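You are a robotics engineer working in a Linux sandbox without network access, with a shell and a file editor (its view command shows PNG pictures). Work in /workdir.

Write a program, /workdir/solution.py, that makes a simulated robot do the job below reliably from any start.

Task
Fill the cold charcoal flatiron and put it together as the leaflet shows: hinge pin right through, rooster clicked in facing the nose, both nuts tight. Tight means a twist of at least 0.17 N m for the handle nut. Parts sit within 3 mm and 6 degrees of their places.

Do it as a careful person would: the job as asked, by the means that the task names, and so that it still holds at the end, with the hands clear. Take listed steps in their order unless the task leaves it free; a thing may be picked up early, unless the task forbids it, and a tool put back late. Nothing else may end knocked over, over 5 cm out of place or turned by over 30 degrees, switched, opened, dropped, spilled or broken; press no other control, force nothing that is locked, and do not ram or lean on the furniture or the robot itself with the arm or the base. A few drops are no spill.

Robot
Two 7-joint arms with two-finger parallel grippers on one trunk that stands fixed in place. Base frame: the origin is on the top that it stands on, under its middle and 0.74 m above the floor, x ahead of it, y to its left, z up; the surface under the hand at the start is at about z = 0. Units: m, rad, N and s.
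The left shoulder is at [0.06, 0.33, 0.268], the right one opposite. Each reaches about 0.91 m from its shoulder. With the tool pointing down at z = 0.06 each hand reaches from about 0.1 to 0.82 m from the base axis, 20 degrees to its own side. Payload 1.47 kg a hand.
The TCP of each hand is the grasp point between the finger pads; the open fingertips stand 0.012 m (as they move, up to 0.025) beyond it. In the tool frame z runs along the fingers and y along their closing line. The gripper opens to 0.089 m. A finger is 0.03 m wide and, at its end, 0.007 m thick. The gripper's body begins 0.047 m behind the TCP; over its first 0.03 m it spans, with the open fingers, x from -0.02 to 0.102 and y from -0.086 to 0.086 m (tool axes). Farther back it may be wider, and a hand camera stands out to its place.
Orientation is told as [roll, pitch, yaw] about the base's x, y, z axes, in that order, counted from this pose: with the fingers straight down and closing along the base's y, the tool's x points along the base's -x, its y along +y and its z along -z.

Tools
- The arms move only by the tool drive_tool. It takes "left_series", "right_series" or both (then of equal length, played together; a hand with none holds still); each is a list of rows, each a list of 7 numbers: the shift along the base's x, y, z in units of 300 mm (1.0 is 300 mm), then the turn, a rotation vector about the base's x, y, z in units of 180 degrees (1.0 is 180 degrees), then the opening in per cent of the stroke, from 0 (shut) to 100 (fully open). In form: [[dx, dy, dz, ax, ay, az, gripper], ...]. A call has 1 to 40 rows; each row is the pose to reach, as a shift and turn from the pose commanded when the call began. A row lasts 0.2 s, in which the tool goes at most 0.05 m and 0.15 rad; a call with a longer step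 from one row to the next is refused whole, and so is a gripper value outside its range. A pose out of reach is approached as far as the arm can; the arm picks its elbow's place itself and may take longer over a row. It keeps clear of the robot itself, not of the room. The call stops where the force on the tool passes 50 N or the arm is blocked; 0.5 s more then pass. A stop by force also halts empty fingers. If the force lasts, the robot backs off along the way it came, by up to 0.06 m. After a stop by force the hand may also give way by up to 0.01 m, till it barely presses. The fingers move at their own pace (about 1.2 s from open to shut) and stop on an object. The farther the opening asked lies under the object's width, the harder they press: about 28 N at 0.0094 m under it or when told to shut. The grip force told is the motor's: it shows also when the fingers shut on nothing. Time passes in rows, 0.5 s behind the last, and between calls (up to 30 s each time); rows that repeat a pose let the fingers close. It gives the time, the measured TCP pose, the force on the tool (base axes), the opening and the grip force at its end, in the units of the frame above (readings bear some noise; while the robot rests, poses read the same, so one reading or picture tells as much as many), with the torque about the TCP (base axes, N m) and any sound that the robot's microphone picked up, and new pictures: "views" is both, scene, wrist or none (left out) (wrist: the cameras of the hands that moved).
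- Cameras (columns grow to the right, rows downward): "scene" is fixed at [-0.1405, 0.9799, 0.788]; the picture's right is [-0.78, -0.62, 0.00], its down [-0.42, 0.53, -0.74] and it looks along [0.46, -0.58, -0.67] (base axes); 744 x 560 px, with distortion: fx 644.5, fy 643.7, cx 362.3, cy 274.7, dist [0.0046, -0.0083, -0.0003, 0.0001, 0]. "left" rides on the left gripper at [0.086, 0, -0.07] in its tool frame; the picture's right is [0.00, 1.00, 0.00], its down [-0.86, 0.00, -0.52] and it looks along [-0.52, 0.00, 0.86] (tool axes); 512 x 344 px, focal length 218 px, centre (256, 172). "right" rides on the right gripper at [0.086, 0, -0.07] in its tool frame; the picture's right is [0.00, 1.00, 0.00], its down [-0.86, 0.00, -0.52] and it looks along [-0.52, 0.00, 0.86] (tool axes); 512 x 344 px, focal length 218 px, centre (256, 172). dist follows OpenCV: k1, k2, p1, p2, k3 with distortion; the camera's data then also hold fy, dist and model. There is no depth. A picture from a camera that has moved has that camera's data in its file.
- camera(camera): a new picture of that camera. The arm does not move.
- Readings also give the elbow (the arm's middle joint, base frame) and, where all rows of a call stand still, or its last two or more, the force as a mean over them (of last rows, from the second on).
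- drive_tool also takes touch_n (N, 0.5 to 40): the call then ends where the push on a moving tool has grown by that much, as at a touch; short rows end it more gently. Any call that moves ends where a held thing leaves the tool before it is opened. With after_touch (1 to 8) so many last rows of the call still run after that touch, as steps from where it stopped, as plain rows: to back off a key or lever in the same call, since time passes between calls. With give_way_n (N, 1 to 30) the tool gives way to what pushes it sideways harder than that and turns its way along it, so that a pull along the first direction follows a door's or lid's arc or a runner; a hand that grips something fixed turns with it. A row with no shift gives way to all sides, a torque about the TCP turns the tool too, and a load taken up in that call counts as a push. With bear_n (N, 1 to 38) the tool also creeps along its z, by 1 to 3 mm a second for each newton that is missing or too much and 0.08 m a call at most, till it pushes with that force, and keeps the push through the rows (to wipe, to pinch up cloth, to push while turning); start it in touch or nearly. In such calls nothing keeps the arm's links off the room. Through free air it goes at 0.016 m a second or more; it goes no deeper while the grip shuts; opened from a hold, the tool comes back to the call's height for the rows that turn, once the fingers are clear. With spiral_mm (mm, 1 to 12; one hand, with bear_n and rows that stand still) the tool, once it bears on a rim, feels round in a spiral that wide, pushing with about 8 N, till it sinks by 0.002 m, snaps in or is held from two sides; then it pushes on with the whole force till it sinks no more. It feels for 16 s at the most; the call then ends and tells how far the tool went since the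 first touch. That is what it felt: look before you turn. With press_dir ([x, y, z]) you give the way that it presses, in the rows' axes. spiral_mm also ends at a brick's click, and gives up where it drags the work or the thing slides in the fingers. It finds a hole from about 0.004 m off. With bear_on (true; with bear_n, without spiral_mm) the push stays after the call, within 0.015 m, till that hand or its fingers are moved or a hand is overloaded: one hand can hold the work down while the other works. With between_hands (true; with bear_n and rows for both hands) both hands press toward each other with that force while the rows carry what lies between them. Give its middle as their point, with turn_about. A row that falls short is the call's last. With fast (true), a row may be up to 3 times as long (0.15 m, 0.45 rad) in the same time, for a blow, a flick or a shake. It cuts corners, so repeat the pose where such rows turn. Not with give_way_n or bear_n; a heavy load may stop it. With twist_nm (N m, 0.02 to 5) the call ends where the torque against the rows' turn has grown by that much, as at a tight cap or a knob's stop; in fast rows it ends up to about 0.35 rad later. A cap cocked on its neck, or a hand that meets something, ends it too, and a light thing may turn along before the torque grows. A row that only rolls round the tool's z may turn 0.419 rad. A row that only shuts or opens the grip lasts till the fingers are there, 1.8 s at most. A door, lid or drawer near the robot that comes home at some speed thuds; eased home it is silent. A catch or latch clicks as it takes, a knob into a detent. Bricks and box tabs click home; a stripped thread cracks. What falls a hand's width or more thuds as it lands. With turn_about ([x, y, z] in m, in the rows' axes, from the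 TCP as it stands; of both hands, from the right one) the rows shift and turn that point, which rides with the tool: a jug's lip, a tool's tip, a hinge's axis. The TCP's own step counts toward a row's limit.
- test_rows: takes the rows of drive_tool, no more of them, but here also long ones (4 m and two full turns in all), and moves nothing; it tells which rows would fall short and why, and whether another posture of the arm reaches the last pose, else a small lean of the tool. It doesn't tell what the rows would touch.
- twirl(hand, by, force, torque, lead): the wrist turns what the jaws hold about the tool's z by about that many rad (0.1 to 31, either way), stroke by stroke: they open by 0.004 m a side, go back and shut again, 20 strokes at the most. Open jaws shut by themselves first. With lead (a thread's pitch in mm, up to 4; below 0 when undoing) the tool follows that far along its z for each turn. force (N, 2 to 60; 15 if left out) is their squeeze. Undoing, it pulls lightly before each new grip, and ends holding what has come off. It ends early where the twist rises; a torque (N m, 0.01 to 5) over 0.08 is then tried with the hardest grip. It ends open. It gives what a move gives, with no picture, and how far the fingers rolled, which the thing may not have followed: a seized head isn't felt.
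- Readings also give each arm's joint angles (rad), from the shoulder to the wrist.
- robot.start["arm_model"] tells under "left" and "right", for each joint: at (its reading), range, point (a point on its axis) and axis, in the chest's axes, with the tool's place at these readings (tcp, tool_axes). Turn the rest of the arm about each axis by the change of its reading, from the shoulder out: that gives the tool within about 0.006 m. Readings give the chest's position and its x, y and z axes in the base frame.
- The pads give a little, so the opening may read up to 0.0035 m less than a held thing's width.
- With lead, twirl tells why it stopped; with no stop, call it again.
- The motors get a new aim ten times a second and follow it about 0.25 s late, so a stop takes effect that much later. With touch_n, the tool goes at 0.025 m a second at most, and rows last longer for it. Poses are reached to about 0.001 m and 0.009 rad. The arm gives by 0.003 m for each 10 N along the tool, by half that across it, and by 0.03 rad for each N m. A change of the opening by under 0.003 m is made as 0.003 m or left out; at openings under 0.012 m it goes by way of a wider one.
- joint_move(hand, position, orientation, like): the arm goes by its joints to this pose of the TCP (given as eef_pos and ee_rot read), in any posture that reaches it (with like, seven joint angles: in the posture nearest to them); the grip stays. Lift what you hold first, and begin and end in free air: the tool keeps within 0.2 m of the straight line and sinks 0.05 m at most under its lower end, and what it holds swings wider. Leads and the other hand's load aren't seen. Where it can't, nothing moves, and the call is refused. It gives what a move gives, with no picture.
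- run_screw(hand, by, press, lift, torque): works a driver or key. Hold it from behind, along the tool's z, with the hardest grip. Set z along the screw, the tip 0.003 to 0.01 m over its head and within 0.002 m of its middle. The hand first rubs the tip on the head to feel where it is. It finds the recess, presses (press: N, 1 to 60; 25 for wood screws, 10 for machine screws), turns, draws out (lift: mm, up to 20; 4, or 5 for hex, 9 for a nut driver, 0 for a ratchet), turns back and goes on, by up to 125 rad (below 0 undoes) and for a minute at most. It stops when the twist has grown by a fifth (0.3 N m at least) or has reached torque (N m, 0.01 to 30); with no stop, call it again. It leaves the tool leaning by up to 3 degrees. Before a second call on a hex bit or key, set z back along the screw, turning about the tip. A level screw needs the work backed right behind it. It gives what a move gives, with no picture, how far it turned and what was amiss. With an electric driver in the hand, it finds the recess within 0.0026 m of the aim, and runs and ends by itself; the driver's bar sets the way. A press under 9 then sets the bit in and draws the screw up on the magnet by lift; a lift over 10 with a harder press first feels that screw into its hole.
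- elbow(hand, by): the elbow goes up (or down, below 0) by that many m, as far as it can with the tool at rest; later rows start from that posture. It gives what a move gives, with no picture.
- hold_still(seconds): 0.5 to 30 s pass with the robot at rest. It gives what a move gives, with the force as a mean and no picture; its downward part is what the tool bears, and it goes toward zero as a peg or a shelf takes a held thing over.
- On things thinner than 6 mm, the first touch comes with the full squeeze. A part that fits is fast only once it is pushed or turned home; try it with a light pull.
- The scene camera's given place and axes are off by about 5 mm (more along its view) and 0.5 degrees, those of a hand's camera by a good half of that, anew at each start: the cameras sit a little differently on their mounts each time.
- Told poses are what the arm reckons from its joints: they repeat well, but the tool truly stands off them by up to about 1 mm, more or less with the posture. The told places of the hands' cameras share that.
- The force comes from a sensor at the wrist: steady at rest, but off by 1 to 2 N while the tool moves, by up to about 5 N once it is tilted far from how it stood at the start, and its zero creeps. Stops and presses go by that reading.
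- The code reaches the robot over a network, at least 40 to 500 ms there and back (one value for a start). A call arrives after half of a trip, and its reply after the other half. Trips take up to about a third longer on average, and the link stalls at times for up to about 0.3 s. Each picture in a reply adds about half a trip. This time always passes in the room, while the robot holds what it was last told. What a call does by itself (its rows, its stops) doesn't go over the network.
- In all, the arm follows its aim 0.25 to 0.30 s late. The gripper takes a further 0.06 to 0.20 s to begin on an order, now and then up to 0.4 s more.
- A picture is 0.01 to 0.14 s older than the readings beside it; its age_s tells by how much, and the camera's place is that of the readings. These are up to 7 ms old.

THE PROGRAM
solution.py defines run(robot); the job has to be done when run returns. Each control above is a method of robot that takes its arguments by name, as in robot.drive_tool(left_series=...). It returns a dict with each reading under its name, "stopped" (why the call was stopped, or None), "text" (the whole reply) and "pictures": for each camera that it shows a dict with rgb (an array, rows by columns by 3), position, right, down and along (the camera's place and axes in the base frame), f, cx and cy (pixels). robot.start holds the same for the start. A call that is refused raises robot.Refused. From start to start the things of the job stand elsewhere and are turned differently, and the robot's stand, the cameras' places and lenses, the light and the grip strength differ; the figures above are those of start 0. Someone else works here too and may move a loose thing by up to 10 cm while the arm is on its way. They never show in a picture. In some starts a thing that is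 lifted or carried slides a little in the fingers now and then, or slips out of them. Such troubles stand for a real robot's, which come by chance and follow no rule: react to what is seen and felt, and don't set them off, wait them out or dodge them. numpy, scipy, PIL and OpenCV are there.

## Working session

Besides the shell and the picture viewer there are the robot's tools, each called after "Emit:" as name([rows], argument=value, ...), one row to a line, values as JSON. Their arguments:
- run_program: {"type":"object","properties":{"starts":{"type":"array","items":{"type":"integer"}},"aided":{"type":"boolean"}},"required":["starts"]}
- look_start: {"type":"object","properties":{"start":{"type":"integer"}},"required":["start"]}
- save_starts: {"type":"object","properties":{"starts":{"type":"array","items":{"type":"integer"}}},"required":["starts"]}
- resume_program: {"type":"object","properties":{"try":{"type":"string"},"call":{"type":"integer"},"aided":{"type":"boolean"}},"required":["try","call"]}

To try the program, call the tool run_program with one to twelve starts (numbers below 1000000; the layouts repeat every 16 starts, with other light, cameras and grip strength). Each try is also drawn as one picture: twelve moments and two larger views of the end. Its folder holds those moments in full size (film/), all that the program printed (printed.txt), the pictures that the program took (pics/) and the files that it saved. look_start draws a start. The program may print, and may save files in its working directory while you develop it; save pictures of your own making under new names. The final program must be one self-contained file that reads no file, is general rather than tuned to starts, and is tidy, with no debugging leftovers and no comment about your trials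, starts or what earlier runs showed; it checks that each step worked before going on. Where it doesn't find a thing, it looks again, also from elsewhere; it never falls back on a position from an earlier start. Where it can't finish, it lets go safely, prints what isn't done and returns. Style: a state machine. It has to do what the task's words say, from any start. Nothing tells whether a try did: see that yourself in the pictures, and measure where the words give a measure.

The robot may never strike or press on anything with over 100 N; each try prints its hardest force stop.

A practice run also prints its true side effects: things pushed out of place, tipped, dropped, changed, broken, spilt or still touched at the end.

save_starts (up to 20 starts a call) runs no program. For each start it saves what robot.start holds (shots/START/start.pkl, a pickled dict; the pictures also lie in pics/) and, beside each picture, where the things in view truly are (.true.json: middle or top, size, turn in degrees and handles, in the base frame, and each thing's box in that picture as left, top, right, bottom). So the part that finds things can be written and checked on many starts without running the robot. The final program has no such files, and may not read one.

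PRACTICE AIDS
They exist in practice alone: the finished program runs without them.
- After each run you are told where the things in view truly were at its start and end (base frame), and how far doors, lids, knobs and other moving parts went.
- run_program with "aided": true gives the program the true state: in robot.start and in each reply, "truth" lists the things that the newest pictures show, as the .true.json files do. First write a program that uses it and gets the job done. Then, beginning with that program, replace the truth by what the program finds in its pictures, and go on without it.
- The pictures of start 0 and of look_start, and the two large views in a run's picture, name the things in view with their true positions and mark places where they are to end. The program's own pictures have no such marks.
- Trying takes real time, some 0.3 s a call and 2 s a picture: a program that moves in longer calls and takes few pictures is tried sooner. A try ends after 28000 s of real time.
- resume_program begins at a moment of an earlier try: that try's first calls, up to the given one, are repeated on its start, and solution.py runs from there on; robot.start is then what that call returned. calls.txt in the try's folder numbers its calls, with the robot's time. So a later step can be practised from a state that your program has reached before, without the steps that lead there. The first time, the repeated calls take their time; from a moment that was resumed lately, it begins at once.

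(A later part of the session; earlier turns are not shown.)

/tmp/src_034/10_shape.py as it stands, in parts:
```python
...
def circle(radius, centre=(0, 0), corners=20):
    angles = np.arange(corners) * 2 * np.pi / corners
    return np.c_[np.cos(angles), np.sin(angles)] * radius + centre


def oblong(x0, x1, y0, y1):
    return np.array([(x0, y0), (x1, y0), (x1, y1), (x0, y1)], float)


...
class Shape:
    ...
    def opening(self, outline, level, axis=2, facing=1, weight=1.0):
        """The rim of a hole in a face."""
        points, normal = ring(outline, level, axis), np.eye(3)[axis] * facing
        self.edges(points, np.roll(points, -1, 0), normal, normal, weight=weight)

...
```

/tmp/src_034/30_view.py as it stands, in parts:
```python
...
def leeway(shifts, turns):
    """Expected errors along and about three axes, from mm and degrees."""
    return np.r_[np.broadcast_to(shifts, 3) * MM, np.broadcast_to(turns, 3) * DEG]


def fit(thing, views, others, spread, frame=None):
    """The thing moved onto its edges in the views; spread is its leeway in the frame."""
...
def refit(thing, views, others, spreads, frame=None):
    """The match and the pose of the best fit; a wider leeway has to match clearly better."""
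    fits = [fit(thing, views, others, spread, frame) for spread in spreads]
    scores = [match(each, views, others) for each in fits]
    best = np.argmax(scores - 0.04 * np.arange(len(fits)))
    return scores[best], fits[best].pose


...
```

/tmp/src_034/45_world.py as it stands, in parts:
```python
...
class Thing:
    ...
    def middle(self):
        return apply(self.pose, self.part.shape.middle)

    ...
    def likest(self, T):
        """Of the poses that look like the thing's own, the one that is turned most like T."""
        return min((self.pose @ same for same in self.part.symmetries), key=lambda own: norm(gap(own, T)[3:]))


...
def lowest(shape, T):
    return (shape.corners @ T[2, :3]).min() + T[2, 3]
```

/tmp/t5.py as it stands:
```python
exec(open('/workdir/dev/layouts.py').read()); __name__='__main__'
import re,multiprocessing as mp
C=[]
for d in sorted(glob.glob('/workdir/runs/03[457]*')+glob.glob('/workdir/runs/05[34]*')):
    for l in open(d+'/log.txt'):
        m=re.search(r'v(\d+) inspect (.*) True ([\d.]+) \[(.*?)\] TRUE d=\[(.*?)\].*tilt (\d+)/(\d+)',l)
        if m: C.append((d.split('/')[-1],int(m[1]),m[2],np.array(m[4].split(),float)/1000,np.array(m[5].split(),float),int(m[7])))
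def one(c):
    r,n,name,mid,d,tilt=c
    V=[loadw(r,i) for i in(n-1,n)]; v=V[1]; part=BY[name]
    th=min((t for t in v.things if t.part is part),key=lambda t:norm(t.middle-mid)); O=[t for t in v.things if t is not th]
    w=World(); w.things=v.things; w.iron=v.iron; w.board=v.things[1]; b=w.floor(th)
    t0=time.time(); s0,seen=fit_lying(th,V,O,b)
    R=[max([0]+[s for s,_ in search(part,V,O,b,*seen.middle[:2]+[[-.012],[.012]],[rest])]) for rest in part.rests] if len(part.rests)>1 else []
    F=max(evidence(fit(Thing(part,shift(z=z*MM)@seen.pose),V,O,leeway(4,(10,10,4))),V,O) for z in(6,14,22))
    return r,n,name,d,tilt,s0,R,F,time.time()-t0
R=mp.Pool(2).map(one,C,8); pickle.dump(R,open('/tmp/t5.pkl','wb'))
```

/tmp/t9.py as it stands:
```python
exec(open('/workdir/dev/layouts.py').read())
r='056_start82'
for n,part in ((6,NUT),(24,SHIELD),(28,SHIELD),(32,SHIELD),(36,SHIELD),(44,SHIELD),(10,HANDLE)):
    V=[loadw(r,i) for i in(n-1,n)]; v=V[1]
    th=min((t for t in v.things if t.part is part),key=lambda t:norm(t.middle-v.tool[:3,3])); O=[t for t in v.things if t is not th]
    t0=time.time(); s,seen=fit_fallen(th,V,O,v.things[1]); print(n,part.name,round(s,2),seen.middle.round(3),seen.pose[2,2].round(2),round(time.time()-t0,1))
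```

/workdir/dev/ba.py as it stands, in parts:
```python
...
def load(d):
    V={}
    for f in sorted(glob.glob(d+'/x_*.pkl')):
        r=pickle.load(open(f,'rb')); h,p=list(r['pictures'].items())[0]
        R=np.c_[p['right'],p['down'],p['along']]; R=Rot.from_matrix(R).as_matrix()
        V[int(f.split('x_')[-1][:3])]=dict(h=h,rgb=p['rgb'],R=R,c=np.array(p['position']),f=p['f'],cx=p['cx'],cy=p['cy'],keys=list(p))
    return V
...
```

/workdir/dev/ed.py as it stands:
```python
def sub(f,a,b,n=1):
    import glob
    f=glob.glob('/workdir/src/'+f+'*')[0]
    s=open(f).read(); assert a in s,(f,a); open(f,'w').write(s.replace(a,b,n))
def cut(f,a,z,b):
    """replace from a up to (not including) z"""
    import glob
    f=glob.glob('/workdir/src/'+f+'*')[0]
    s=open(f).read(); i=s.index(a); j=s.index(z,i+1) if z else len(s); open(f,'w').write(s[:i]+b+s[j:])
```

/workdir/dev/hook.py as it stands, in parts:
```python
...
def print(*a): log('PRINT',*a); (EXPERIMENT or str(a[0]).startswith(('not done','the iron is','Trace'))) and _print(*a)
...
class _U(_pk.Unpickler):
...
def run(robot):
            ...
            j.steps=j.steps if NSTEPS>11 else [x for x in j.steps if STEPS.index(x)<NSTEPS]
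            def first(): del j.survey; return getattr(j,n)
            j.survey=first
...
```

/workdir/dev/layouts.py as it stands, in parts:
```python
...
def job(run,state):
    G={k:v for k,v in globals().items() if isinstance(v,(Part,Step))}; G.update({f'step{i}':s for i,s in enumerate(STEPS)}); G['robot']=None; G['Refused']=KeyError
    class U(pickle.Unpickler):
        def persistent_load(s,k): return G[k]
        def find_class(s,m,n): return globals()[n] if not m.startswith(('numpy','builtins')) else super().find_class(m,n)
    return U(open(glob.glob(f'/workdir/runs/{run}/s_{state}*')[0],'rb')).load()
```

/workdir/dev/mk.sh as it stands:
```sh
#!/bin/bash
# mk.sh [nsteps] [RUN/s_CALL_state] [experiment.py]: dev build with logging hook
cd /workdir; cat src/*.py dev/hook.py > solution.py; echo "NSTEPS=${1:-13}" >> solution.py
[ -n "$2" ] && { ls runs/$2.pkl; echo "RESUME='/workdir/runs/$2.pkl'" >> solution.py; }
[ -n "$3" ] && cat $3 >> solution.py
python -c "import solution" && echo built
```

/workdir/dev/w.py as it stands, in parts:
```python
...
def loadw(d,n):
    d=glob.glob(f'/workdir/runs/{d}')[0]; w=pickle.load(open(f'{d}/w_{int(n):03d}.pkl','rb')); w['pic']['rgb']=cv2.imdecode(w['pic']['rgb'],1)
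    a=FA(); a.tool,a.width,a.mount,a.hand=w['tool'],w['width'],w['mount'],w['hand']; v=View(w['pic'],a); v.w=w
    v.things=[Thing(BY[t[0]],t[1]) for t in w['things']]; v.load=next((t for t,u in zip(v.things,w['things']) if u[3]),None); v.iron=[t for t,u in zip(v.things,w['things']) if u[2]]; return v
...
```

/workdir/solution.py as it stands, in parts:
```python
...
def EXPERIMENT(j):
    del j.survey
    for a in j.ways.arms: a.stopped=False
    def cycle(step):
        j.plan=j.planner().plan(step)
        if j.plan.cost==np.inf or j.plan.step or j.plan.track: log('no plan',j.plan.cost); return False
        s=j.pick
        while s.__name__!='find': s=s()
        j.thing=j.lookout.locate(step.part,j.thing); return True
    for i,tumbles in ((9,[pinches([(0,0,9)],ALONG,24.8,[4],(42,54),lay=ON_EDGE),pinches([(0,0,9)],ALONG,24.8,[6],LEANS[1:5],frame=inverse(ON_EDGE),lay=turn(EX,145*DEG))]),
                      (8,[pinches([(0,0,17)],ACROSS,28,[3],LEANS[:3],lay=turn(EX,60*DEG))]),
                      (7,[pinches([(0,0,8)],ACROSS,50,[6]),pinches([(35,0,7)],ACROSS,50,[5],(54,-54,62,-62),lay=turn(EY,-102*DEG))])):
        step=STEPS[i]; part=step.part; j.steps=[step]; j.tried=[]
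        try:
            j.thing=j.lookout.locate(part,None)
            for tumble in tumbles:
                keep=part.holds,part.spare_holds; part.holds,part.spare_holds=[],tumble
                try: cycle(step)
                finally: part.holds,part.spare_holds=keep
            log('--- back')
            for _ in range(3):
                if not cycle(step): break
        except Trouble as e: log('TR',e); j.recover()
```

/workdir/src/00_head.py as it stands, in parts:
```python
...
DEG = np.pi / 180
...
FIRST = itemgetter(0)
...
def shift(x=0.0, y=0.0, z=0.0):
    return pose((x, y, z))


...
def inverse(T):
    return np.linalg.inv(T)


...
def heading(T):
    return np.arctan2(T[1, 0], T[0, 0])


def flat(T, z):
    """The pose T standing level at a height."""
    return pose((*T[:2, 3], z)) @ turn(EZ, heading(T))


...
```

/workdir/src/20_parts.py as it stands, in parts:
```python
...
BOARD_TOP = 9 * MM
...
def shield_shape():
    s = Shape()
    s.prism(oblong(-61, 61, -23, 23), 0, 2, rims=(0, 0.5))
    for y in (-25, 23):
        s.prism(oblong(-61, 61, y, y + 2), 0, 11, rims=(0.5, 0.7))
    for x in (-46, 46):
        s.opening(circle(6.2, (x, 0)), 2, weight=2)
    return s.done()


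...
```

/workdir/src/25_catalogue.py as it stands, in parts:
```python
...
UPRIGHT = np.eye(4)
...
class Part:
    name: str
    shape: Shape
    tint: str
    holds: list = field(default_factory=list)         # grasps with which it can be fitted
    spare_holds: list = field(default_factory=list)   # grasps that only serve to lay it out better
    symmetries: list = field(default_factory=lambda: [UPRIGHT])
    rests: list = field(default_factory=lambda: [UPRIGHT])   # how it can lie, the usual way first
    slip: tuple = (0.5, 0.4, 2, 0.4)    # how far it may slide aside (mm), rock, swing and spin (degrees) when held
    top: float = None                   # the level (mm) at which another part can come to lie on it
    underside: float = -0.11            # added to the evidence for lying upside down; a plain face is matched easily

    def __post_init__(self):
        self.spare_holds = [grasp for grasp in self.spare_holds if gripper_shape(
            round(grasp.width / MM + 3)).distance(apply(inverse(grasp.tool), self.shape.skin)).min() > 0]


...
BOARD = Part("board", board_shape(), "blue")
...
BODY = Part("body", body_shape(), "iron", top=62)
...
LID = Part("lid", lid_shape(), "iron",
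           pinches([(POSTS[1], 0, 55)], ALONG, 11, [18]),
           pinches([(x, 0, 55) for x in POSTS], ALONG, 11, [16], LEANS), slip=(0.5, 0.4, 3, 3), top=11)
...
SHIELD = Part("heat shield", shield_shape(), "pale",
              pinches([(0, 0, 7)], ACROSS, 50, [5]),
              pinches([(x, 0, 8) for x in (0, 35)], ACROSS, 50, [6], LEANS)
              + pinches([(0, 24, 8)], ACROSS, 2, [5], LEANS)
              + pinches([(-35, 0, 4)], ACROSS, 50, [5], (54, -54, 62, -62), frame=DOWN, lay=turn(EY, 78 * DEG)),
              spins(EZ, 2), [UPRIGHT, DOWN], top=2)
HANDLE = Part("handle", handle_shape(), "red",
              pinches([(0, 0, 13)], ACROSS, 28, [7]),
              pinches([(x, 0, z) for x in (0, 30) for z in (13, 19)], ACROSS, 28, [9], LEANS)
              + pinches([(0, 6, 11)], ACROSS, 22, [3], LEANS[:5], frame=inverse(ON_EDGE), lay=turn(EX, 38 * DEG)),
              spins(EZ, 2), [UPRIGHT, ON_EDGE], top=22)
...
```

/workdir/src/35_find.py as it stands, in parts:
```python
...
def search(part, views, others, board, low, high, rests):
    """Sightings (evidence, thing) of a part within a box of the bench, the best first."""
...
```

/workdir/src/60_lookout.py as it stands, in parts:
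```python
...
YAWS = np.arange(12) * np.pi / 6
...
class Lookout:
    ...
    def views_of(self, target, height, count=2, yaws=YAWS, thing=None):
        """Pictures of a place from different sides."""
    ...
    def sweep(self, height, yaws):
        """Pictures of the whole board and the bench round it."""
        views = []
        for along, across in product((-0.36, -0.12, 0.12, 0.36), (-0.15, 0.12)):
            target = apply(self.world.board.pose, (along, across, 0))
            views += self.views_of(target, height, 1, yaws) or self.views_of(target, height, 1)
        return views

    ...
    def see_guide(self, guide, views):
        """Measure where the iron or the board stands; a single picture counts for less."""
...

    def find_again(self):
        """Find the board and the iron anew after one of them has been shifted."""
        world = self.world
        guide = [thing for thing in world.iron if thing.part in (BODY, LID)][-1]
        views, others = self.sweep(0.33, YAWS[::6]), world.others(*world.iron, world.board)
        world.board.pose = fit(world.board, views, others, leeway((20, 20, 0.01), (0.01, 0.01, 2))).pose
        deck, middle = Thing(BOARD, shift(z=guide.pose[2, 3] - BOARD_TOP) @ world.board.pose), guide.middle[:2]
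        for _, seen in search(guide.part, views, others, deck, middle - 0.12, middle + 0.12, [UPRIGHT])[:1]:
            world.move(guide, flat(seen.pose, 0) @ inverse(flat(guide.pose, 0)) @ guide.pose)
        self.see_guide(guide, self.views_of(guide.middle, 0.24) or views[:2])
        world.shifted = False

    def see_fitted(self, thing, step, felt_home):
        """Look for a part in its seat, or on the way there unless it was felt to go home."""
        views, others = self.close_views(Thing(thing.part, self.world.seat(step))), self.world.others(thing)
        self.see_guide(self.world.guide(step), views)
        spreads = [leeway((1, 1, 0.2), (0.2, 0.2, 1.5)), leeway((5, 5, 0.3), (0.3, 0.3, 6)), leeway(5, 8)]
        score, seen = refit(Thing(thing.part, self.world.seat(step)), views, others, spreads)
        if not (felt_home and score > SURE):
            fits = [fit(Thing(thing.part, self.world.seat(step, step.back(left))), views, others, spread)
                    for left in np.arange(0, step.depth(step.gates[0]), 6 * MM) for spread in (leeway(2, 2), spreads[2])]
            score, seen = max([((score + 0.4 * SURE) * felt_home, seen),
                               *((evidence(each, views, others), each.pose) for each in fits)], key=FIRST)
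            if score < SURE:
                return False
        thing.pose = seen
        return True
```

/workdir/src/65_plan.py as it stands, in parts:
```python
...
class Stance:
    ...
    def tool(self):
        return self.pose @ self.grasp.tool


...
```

View /tmp/a.png

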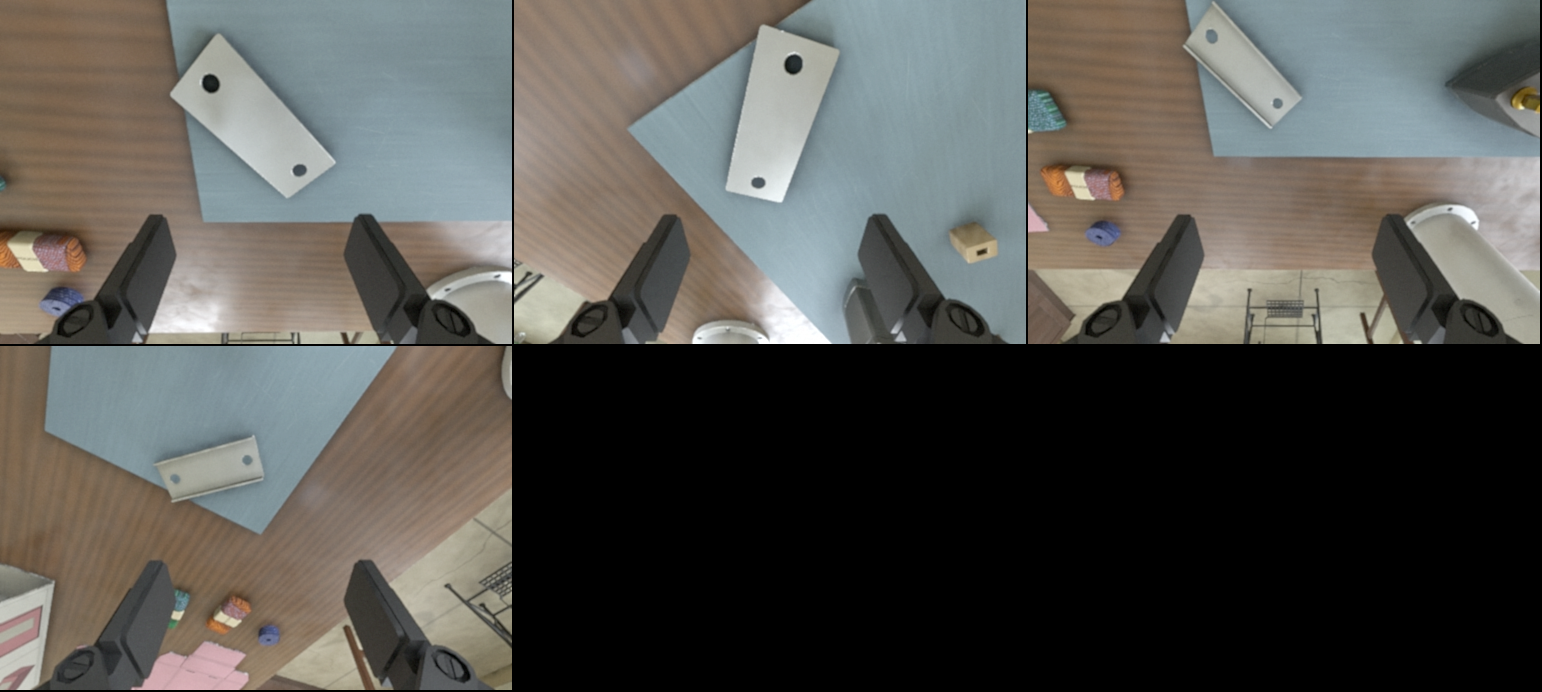

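```bash
cd /workdir && python - <<'E'
exec(open('dev/ed.py').read())
sub('20','''    for x in (-46, 46):
        s.opening(circle(6.2, (x, 0)), 2, weight=2)
''','''    s.opening(oblong(-61, 61, -25, 25), 0, facing=-1)
    for x in (-46, 46):
        s.opening(circle(6.2, (x, 0)), 2, weight=2)
        s.opening(circle(6.2, (x, 0)), 0, facing=-1, weight=4)
''')
E
python /tmp/t9.py; sed -i "s/if m: C.append/if m and m[2]=='heat shield': C.append/; s/t5.pkl/t5s.pkl/" /tmp/t5.py; python /tmp/t5.py; python - <<'E'
import pickle,numpy as np
np.set_printoptions(precision=2,suppress=True,linewidth=200)
S=pickle.load(open('/tmp/t5s.pkl','rb'))
print(np.sort([r[6][1]-max(r[5],r[6][0]) for r in S])[-12:])
E
```

```text
6 nut 0.58 [0.27 0.03 0.02] 1.0 1.2
24 heat shield 0.55 [0.3  0.62 0.01] -1.0 2.2
28 heat shield 0.57 [0.3  0.62 0.01] -1.0 2.3
32 heat shield 0.71 [0.3  0.62 0.01] 1.0 2.5
36 heat shield 0.55 [0.31 0.63 0.01] -1.0 2.4
44 heat shield 0.72 [0.3  0.62 0.01] 1.0 2.4
10 handle 0.75 [0.38 0.03 0.02] 1.0 1.8
[-0.19 -0.19 -0.19 -0.18 -0.18 -0.16 -0.16 -0.16 -0.15 -0.15 -0.14 -0.12]
```

```bash
cd /workdir && grep -E "^(88[0-9]|89|90|91)[0-9]* " runs/054_start90/log.txt | grep " v[0-9]" | head -3; ls runs/054_start90/w_* | tail -1; grep -E " v[0-9]+ " runs/054_start90/log.txt | tail -3 | cut -c1-150
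```

```text
91 184s   v26 load [0.8, 0.8, 0.8] [ 0.   0.  -0.1][0.  0.  0.1] w 0.0039 TRUE d=[-0.1  0.5  0.3] yaw -90/-90 tilt 0/0
91 184s   v26 guide [0.67, 0.68] [-0.1 -0.1  0. ][ 0.  0. -0.] TRUE d=[-0.   0.6 -0.5] yaw -90/-90 tilt 0/0
runs/054_start90/w_248.pkl
860 2317s   v141 load [0.42, 0.07, 0.02] [0.  0.1 0.1][-0.   0.1 -0. ] w 0.0156 TRUE d=[ 1.2  2.9 -4.5] yaw 3/-92 tilt 9/89
1018 2571s   v184 guide [0.25, 0.31] [ 5.1 -0.8  0. ][ 0.  -0.  -0.2] TRUE d=[  8.1 -67.6  -0.8] yaw 96/-84 tilt 0/0
1198 2864s   v236 guide [0.26, 0.3] [ 3.8 -0.3  0. ][ 0.  -0.  -0.3] TRUE d=[  7.4 -69.6  -0.8] yaw 95/-84 tilt 0/0
```

```bash
cd /workdir && python - <<'E'
exec(open('dev/ed.py').read())
sub('25','''    underside: float = -0.11            # added to the evidence for lying upside down; a plain face is matched easily
''','''    underside: float = -0.03            # added to the evidence for lying upside down
''')
cut('60','    def find_again','    def see_fitted','''    def find_again(self):
        """Find the board and the iron anew after one of them has been shifted; any large part may give it away."""
        world, body = self.world, self.world.iron[0]
        views, others = self.sweep(0.33, YAWS[::6]), world.others(*world.iron, world.board)
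        world.board.pose = fit(world.board, views, others, leeway((20, 20, 0.01), (0.01, 0.01, 2))).pose
        moves, fits = [UPRIGHT], []
        for thing in (thing for thing in world.iron if thing.part in (BODY, LID, SHIELD, HANDLE)):
            deck = Thing(BOARD, shift(z=lowest(thing.part.shape, thing.pose) - BOARD_TOP) @ world.board.pose)
            found = search(thing.part, views, others, deck, *thing.middle[:2] + [[-0.12], [0.12]], [UPRIGHT])
            moves += [flat(seen.likest(thing.pose), 0) @ inverse(flat(thing.pose, 0)) for _, seen in found[:2]]
        for move in moves:
            shifted, *rest = (Thing(thing.part, move @ thing.pose) for thing in world.iron)
            fits.append(refit(shifted, views, others + rest, [leeway((4, 4, 0.01), (0.01, 0.01, 2))]))
        world.move(body, max(fits, key=FIRST)[1])
        self.see_guide(body, self.views_of(body.middle, 0.24) or views[:2])
        world.shifted = False

''')
E
cat > /tmp/t10.py <<'E'
exec(open('/workdir/dev/layouts.py').read())
r='054_start90'; j=job(r,'883_find'); L=j.lookout
L.sweep=lambda *a:[loadw(r,i) for i in range(144,152)]; L.views_of=lambda *a:[loadw(r,i) for i in (152,153)]
print([loadw(r,i).tool[:3,3].round(2).tolist() for i in (143,144,151,152,153)])
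t0=time.time(); print(j.world.iron[0].middle*1000); L.find_again(); b=j.world.iron[0]; print(b.middle*1000,heading(b.pose)/DEG,time.time()-t0)
print([(t['centre'],t['yaw']) for t in loadw(r,152).w['truth'] if t['name']=='flatiron body'])
E
python /tmp/t10.py
```

```text
[[0.24, 0.18, 0.17], [0.24, 0.22, 0.21], [0.24, -0.06, 0.24], [0.44, -0.06, 0.26], [0.29, 0.28, 0.29]]
[242.46 299.81  49.53]
[230.11 282.3   49.53] -84.28376900607135 8.975435256958008
[]
```

```bash
cd /workdir && python - <<'E'
exec(open('/workdir/dev/layouts.py').read())
print([(t['centre'],t['yaw']) for t in loadw('054_start90',153).w['truth'] if t['name']=='flatiron body'])
E
python - <<'E'
s=open('/workdir/dev/hook.py').read()
s=s.replace("            def first(): del j.survey","            for a in j.ways.arms: a.stopped=False\n            def first(): del j.survey")
open('/workdir/dev/hook.py','w').write(s)
E
ls runs/054_start78 | grep "^s_6[234]"; dev/mk.sh 13 054_start78/s_635_find
```

```text
[([0.229, 0.282, 0.05], -84.0)]
s_629_lift.pkl
s_632_insert.pkl
s_635_clear.pkl
s_635_find.pkl
s_635_recover.pkl
runs/054_start78/s_635_find.pkl
built
```

Emit:
resume_program(try="054_start78", call=635, aided=true)

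```text
start 78: the program ran to its end; ended at 1948 s after 310 calls; force stops 0; side effects: none; picture: runs/057_start78/film.png
truly, at the start (base frame, m): fire grate middle [0.31, 0.434, 0.027], turned 0.0 degrees; charcoal briquette middle [0.343, 0.614, 0.021], turned -37.0 degrees; charcoal briquette middle [0.431, 0.651, 0.012], turned -114.0 degrees; charcoal briquette middle [0.166, 0.184, 0.012], turned 23.0 degrees; flatiron lid middle [0.243, 0.007, 0.061], turned -90.0 degrees; hinge pin middle [0.422, 0.095, 0.026], turned -90.0 degrees; heat shield middle [0.419, 0.187, 0.015], turned -145.0 degrees; wooden handle middle [0.372, -0.072, 0.02], turned 79.0 degrees; rooster latch middle [0.368, 0.514, 0.017], turned 28.0 degrees; handle nut middle [0.59, -0.048, 0.007], turned -86.0 degrees; handle nut middle [0.531, -0.094, 0.007], turned 25.0 degrees; charcoal flatiron leaflet middle [0.605, 0.222, 0.133], turned -90.0 degrees; flatiron body middle [0.292, 0.25, 0.05], turned -90.0 degrees; charcoal flatiron work board middle [0.342, 0.25, 0.017], turned -90.0 degrees
truly, at the end (base frame, m): flatiron lid middle [0.292, 0.249, 0.118], turned -90.0 degrees; hinge pin middle [0.287, 0.154, 0.079], turned -90.0 degrees; heat shield middle [0.292, 0.243, 0.095], turned 90.0 degrees; wooden handle middle [0.292, 0.243, 0.146], turned -90.0 degrees; rooster latch middle [0.293, 0.332, 0.087], turned -90.0 degrees; handle nut middle [0.292, 0.197, 0.164], turned -174.0 degrees; handle nut middle [0.292, 0.289, 0.164], turned 11.0 degrees
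the iron is put together
```

```bash
cd /workdir && dev/L 057_start78 0 1999 | grep -v "in_place\|shut to\|PICK\|LAY_DOWN\| tw\|touch\|twirl\|guide" | head -70
```

```text
635 FIND front nut 
646 v2 inspect nut True 0.64 [499.7 -87.7 7 ] 
646 plan right None 1.5+1.5 open 47,47 lean 42 [255.9 3.7 31.8]
657 v4 load [0.49, 0.49, 0.35] [0.7 0.5 0 ][ 0 0 0.] w 0.0232 TRUE d=[-0.8 -0.7 0.5] yaw -82/75 tilt 180/179
664 FIND front nut 
676 v6 inspect nut True 0.48 [261.7 7.6 21.1] TRUE d=[-0.3 -0.4 0.1] yaw 139/-43 tilt 90/90
676 plan right None 0.3+1.0 open 47,47 lean 15 [338 -34.3 16.8]
688 v8 load [0.35, 0.29, 0.07] [0 0.1 0 ][ 0 0 0.] w 0.0232 TRUE d=[-0.9 -0.6 0.6] yaw 139/-42 tilt 90/90
694 FIND front nut 
705 v10 inspect nut True 0.58 [337.3 -35.6 15.9] TRUE d=[-0.7 0.4 -0.1] yaw 134/-21 tilt 0/0
705 plan left front nut 0.2+0.0 open 47,47 lean 0 
717 v12 load [0.58, 0.58, 0.57] [0.3 0 0 ][ 0 0 -0.] w 0.0232 TRUE d=[-0.1 0 -0.2] yaw -136/-23 tilt 0/0
717 INSERT front nut 
721 v13 load [0.51, 0.51, 0.51] [0 -0.1 0 ][0 0 -0.] w 0.0232 TRUE d=[-0.5 -0.3 0.3] yaw -90/23 tilt 0/0
724 v14 load [0.47, 0.47, 0.1] [0 0 0.][0 0 -0.] w 0.0232 TRUE d=[ 0 -0.3 -0.4] yaw -90/23 tilt 0/0
727 v15 load [0.47, 0.47, 0.12] [ 0.1 0 0 ][0 0 -0.] w 0.0232 TRUE d=[ 0.3 0 0.5] yaw -90/23 tilt 0/1
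730 IN front nut (0, 0, 24) calls 3 [-0.6 -0.3 6.3][ 0.2 -0.1 0.2] F [ 0.8 -0.4 -0.2]
730 TIGHTEN front nut 
784 FIND front nut 
792 v17 FITTED front nut True [0.49, 0.49, 0.48] False [0 0.1 0 ][0 0 0.] TRUE d=[-0.5 -0.4 -0.2] yaw -91/10 tilt 0/0
792 FIND rear nut 
801 v19 inspect nut True 0.61 [589.4 -47.8 7 ] TRUE d=[-0.6 0.2 0 ] yaw -4/-86 tilt 0/0
801 plan right None 0.9+0.3 open 40,47 lean 15 [260.9 8.7 9 ]
812 v21 load [0.48, 0.5, 0.41] [ 0.5 0 0 ][0 0 0.] w 0.0232 TRUE d=[-1.3 0.5 0.2] yaw -154/-86 tilt 0/0
820 FIND rear nut 
831 v23 inspect nut True 0.64 [261.6 9.4 15.9] TRUE d=[-0.4 -0.6 -0.1] yaw 94/158 tilt 0/0
831 plan left rear nut 0.0+0.0 open 47,47 lean 0 
842 v25 load [0.57, 0.57, 0.57] [-0.3 0 0 ][0 0 -0.] w 0.0248 TRUE d=[-0.8 -0.2 0 ] yaw -131/158 tilt 0/0
842 INSERT rear nut 
846 v26 load [0.65, 0.66, 0.66] [-0.2 0 0 ][0 0 0.] w 0.0248 TRUE d=[-0.2 -0.4 -0.1] yaw -91/-163 tilt 0/0
849 v27 load [0.62, 0.63, 0.62] [0 0 -0.][0 0 0.] w 0.0248 TRUE d=[-0.6 -1 -0.6] yaw -91/-162 tilt 0/1
852 v28 load [0.63, 0.63, 0.63] [ 0 0 -0.][0 0 0.] w 0.0248 TRUE d=[-0.5 -1 -0.6] yaw -91/-163 tilt 0/1
855 v29 load [0.62, 0.62, 0.62] [0 0 -0.][0 0 0.] w 0.0248 TRUE d=[-0.4 -0.8 0.2] yaw -91/-162 tilt 0/1
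862 IN rear nut (0, 0, 24) calls 7 [0.6 0.7 5.8][0 0 0.4] F [0.1 0.2 0.1]
862 TIGHTEN rear nut 
916 FIND rear nut 
924 v31 FITTED rear nut True [0.49, 0.49, 0.5] False [0 0.1 0 ][ 0 0 -0.] TRUE d=[-0.6 -0.4 -0.1] yaw -90/-174 tilt 0/0
924 FIND hinge pin 
933 v33 FITTED hinge pin True [0.55, 0.55, 0.6] False [-0.2 -0.8 0 ][0 0 -0.2] TRUE d=[-0.5 -0.3 1.1] yaw -0/-90 tilt 0/90
933 FIND rooster 
943 v35 FITTED rooster True [0.49, 0.5, 0.52] False [-0.2 0.6 0.1][ 0 0 -0.1] TRUE d=[-0.6 0 -0.2] yaw -90/-90 tilt 0/0
943 FINISH 
945 PRINT the iron is put together
```

```bash
cd /workdir && dev/mk.sh 7 054_start66/s_529_find
```

```text
runs/054_start66/s_529_find.pkl
built
```

Emit:
resume_program(try="054_start66", call=529, aided=true)

```text
start 66: the program ran to its end; ended at 962 s after 102 calls; force stops 0; side effects: none; picture: runs/058_start66/film.png
truly, at the start (base frame, m): fire grate middle [0.199, 0.522, 0.023], turned 36.0 degrees; charcoal briquette middle [0.389, 0.446, 0.021], turned -46.0 degrees; charcoal briquette middle [0.31, 0.577, 0.021], turned -176.0 degrees; charcoal briquette middle [0.208, 0.285, 0.021], turned -21.0 degrees; flatiron lid middle [0.218, 0.058, 0.061], turned 69.0 degrees; hinge pin middle [0.422, 0.145, 0.026], turned -90.0 degrees; heat shield middle [0.423, 0.218, 0.015], turned 179.0 degrees; wooden handle middle [0.377, 0.025, 0.02], turned -90.0 degrees; rooster latch middle [0.452, 0.516, 0.017], turned 151.0 degrees; handle nut middle [0.516, -0.003, 0.007], turned -73.0 degrees; handle nut middle [0.465, -0.026, 0.016], turned -95.0 degrees; flatiron body middle [0.292, 0.3, 0.05], turned -90.0 degrees; charcoal flatiron leaflet middle [0.618, 0.316, 0.133], turned -93.0 degrees; charcoal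 flatiron work board middle [0.342, 0.3, 0.017], turned -90.0 degrees
truly, at the end (base frame, m): flatiron lid middle [0.292, 0.3, 0.118], turned -90.0 degrees; hinge pin middle [0.287, 0.204, 0.079], turned -91.0 degrees; heat shield middle [0.423, 0.218, 0.015], turned 179.0 degrees; wooden handle middle [0.377, 0.025, 0.02], turned -90.0 degrees; rooster latch middle [0.292, 0.383, 0.087], turned -90.0 degrees; handle nut middle [0.516, -0.003, 0.007], turned -73.0 degrees; handle nut middle [0.465, -0.026, 0.016], turned -95.0 degrees; folded orange pouch middle [0.16, 0.865, 0.009], turned -96.0 degrees; coiled strap middle [0.06, 0.881, 0.009], turned 90.0 degrees; folded green pouch middle [0.26, 0.9, 0.009], turned -86.0 degrees
truly, parts that move: pink mailer right inner wall turns from 90 (shut) to 0 (open) degrees: 0 at the start, 0 to 0 on the way, 0 at the end
the iron is put together
```

```bash
cd /workdir && dev/L 058_start66 0 1999 | grep -v "in_place\|shut to\|PICK\|LAY_DOWN\| tw\|touch\|twirl\|guide\| load" | head -30;  dev/mk.sh 2 054_start81/s_99_find
```

```text
529 FIND rooster 
540 v2 inspect rooster False 0.16 [428.9 428.1 36.3] TRUE d=[11.9 7.1 -6.7] yaw -52/159 tilt 90/0
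565 v7 inspect rooster True 0.47 [416.8 420.7 42.6] TRUE d=[-0.2 -0.3 -0.4] yaw 160/159 tilt 1/0
565 plan left rooster 1.6+0.1 open 30,30 lean 1 
576 INSERT rooster 
589 IN rooster (0, 0, 26) calls 6 [-0.6 0.2 1.6][-0.5 -0.4 -0.1] F [ 0.8 0.5 -1.2]
589 CLICK rooster 
595 drive_tool heard: snap F [-11.6, -2.2, 24.9] z 0.1101 w 0.0079
598 FIND rooster 
609 v13 FITTED rooster True [0.53, 0.53, 0.53] False [-0.4 0.2 0.1][0 0 -0.3] TRUE d=[-0.6 0 -0.2] yaw -90/-90 tilt 0/0
609 FIND hinge pin 
619 v15 FITTED hinge pin True [0.43, 0.44, 0.46] False [-0.2 -0.9 -0.1][0 0 -0.7] TRUE d=[0.2 0.1 1 ] yaw -0/-91 tilt 0/90
619 FIND rooster 
629 v17 FITTED rooster True [0.53, 0.53, 0.54] False [-0.3 0.2 0.1][0 0 -0.5] TRUE d=[-0.5 0 -0.2] yaw -90/-90 tilt 0/0
629 FINISH 
631 PRINT the iron is put together
runs/054_start81/s_99_find.pkl
built
```

Emit:
resume_program(try="054_start81", call=99, aided=true)

```text
start 81: the program ran to its end; ended at 465 s after 179 calls; force stops 0; side effects: none; picture: runs/059_start81/film.png
truly, at the start (base frame, m): fire grate middle [0.125, 0.508, 0.023], turned 124.0 degrees; charcoal briquette middle [0.389, 0.717, 0.012], turned 87.0 degrees; charcoal briquette middle [0.424, 0.485, 0.021], turned 101.0 degrees; charcoal briquette middle [0.26, 0.508, 0.021], turned 0.0 degrees; flatiron lid middle [0.13, 0.038, 0.058], turned -99.0 degrees; hinge pin middle [0.372, 0.145, 0.026], turned -90.0 degrees; heat shield middle [0.376, 0.254, 0.015], turned 139.0 degrees; wooden handle middle [0.336, -0.076, 0.02], turned 96.0 degrees; rooster latch middle [0.401, 0.392, 0.017], turned 153.0 degrees; handle nut middle [0.54, 0.048, 0.007], turned 58.0 degrees; handle nut middle [0.488, -0.024, 0.007], turned -156.0 degrees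; flatiron body middle [0.242, 0.299, 0.05], turned -90.0 degrees; charcoal flatiron work board middle [0.292, 0.3, 0.017], turned -90.0 degrees; charcoal flatiron leaflet middle [0.578, 0.321, 0.133], turned -89.0 degrees
truly, at the end (base frame, m): fire grate middle [0.242, 0.294, 0.039], turned -91.0 degrees; charcoal briquette middle [0.389, 0.717, 0.012], turned 87.0 degrees; charcoal briquette middle [0.424, 0.485, 0.021], turned 101.0 degrees; charcoal briquette middle [0.243, 0.311, 0.043], turned -91.0 degrees; flatiron lid middle [0.13, 0.038, 0.058], turned -99.0 degrees; hinge pin middle [0.372, 0.145, 0.026], turned -90.0 degrees; heat shield middle [0.376, 0.254, 0.015], turned 139.0 degrees; wooden handle middle [0.336, -0.077, 0.02], turned 96.0 degrees; rooster latch middle [0.401, 0.392, 0.017], turned 153.0 degrees; handle nut middle [0.54, 0.048, 0.007], turned 58.0 degrees; handle nut middle [0.488, -0.024, 0.007], turned -156.0 degrees
the iron is put together
```

```bash
cd /workdir && dev/L 059_start81 0 1999 | grep -v "in_place\|shut to\|PICK\|LAY_DOWN\| tw\|touch\|twirl\|guide\| load" | head -30
```

```text
99 FIND grate 
110 v2 inspect grate False 0.22 [284.8 572.5 86.2] TRUE d=[35.8 7.5 46.2] yaw 123/127 tilt 6/12
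126 v6 inspect grate False 0.44 [259.2 551.9 27.2] TRUE d=[ 10.2 -13.1 -12.8] yaw 125/127 tilt 1/12
170 v19 inspect grate True 0.81 [250 565.4 40.4] TRUE d=[1 0.4 0.4] yaw 127/127 tilt 11/12
170 plan left grate 0.5+0.3 open 26,26 lean 19 
181 INSERT grate 
193 IN grate (0, 0, 57) calls 4 [-0.2 0.1 0.7][-0.1 0.2 -0.4] F [ 0 0.2 -1.9]
195 FIND grate 
206 v25 FITTED grate True [0.74, 0.74, 0.74] False [-0.5 0.5 0.1][ 0.1 -0.1 -0.4] TRUE d=[1 0.1 0.2] yaw -91/-91 tilt 0/0
206 FIND front briquette 
216 v27 inspect briquette True 0.64 [260.7 508.2 20.7] TRUE d=[ 0.7 0.2 -0.3] yaw 89/0 tilt 0/0
216 plan left front briquette 0.0+5.8 open 76,57 lean 0 
227 INSERT front briquette 
237 IN front briquette (0, 0, 46) calls 3 [0 -0.7 17.7][-0.5 0.1 0.2] F [-1.2 0.3 0.2]
239 FIND front briquette 
250 v33 FITTED front briquette True [0.47, 0.64, 0.67] False [-3.8 -5.5 -0.3][0 0.1 -2.5] TRUE d=[ 1.1 0.1 -0.3] yaw -3/-93 tilt 0/0
250 CENTRE front briquette 
265 FIND front briquette 
276 v36 FITTED front briquette True [0.67, 0.67, 0.67] False [ 0.5 1.1 0 ][0 0.1 -0.5] TRUE d=[ 0.7 -0.2 0 ] yaw -1/-91 tilt 0/0
276 FINISH 
278 PRINT the iron is put together
```

```bash
cd /workdir && cp -r src data/bak/src_059 && dev/mk.sh && df -h . | tail -1
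```

```text
built
/dev/vda        252G   14G   68G  17% /
```

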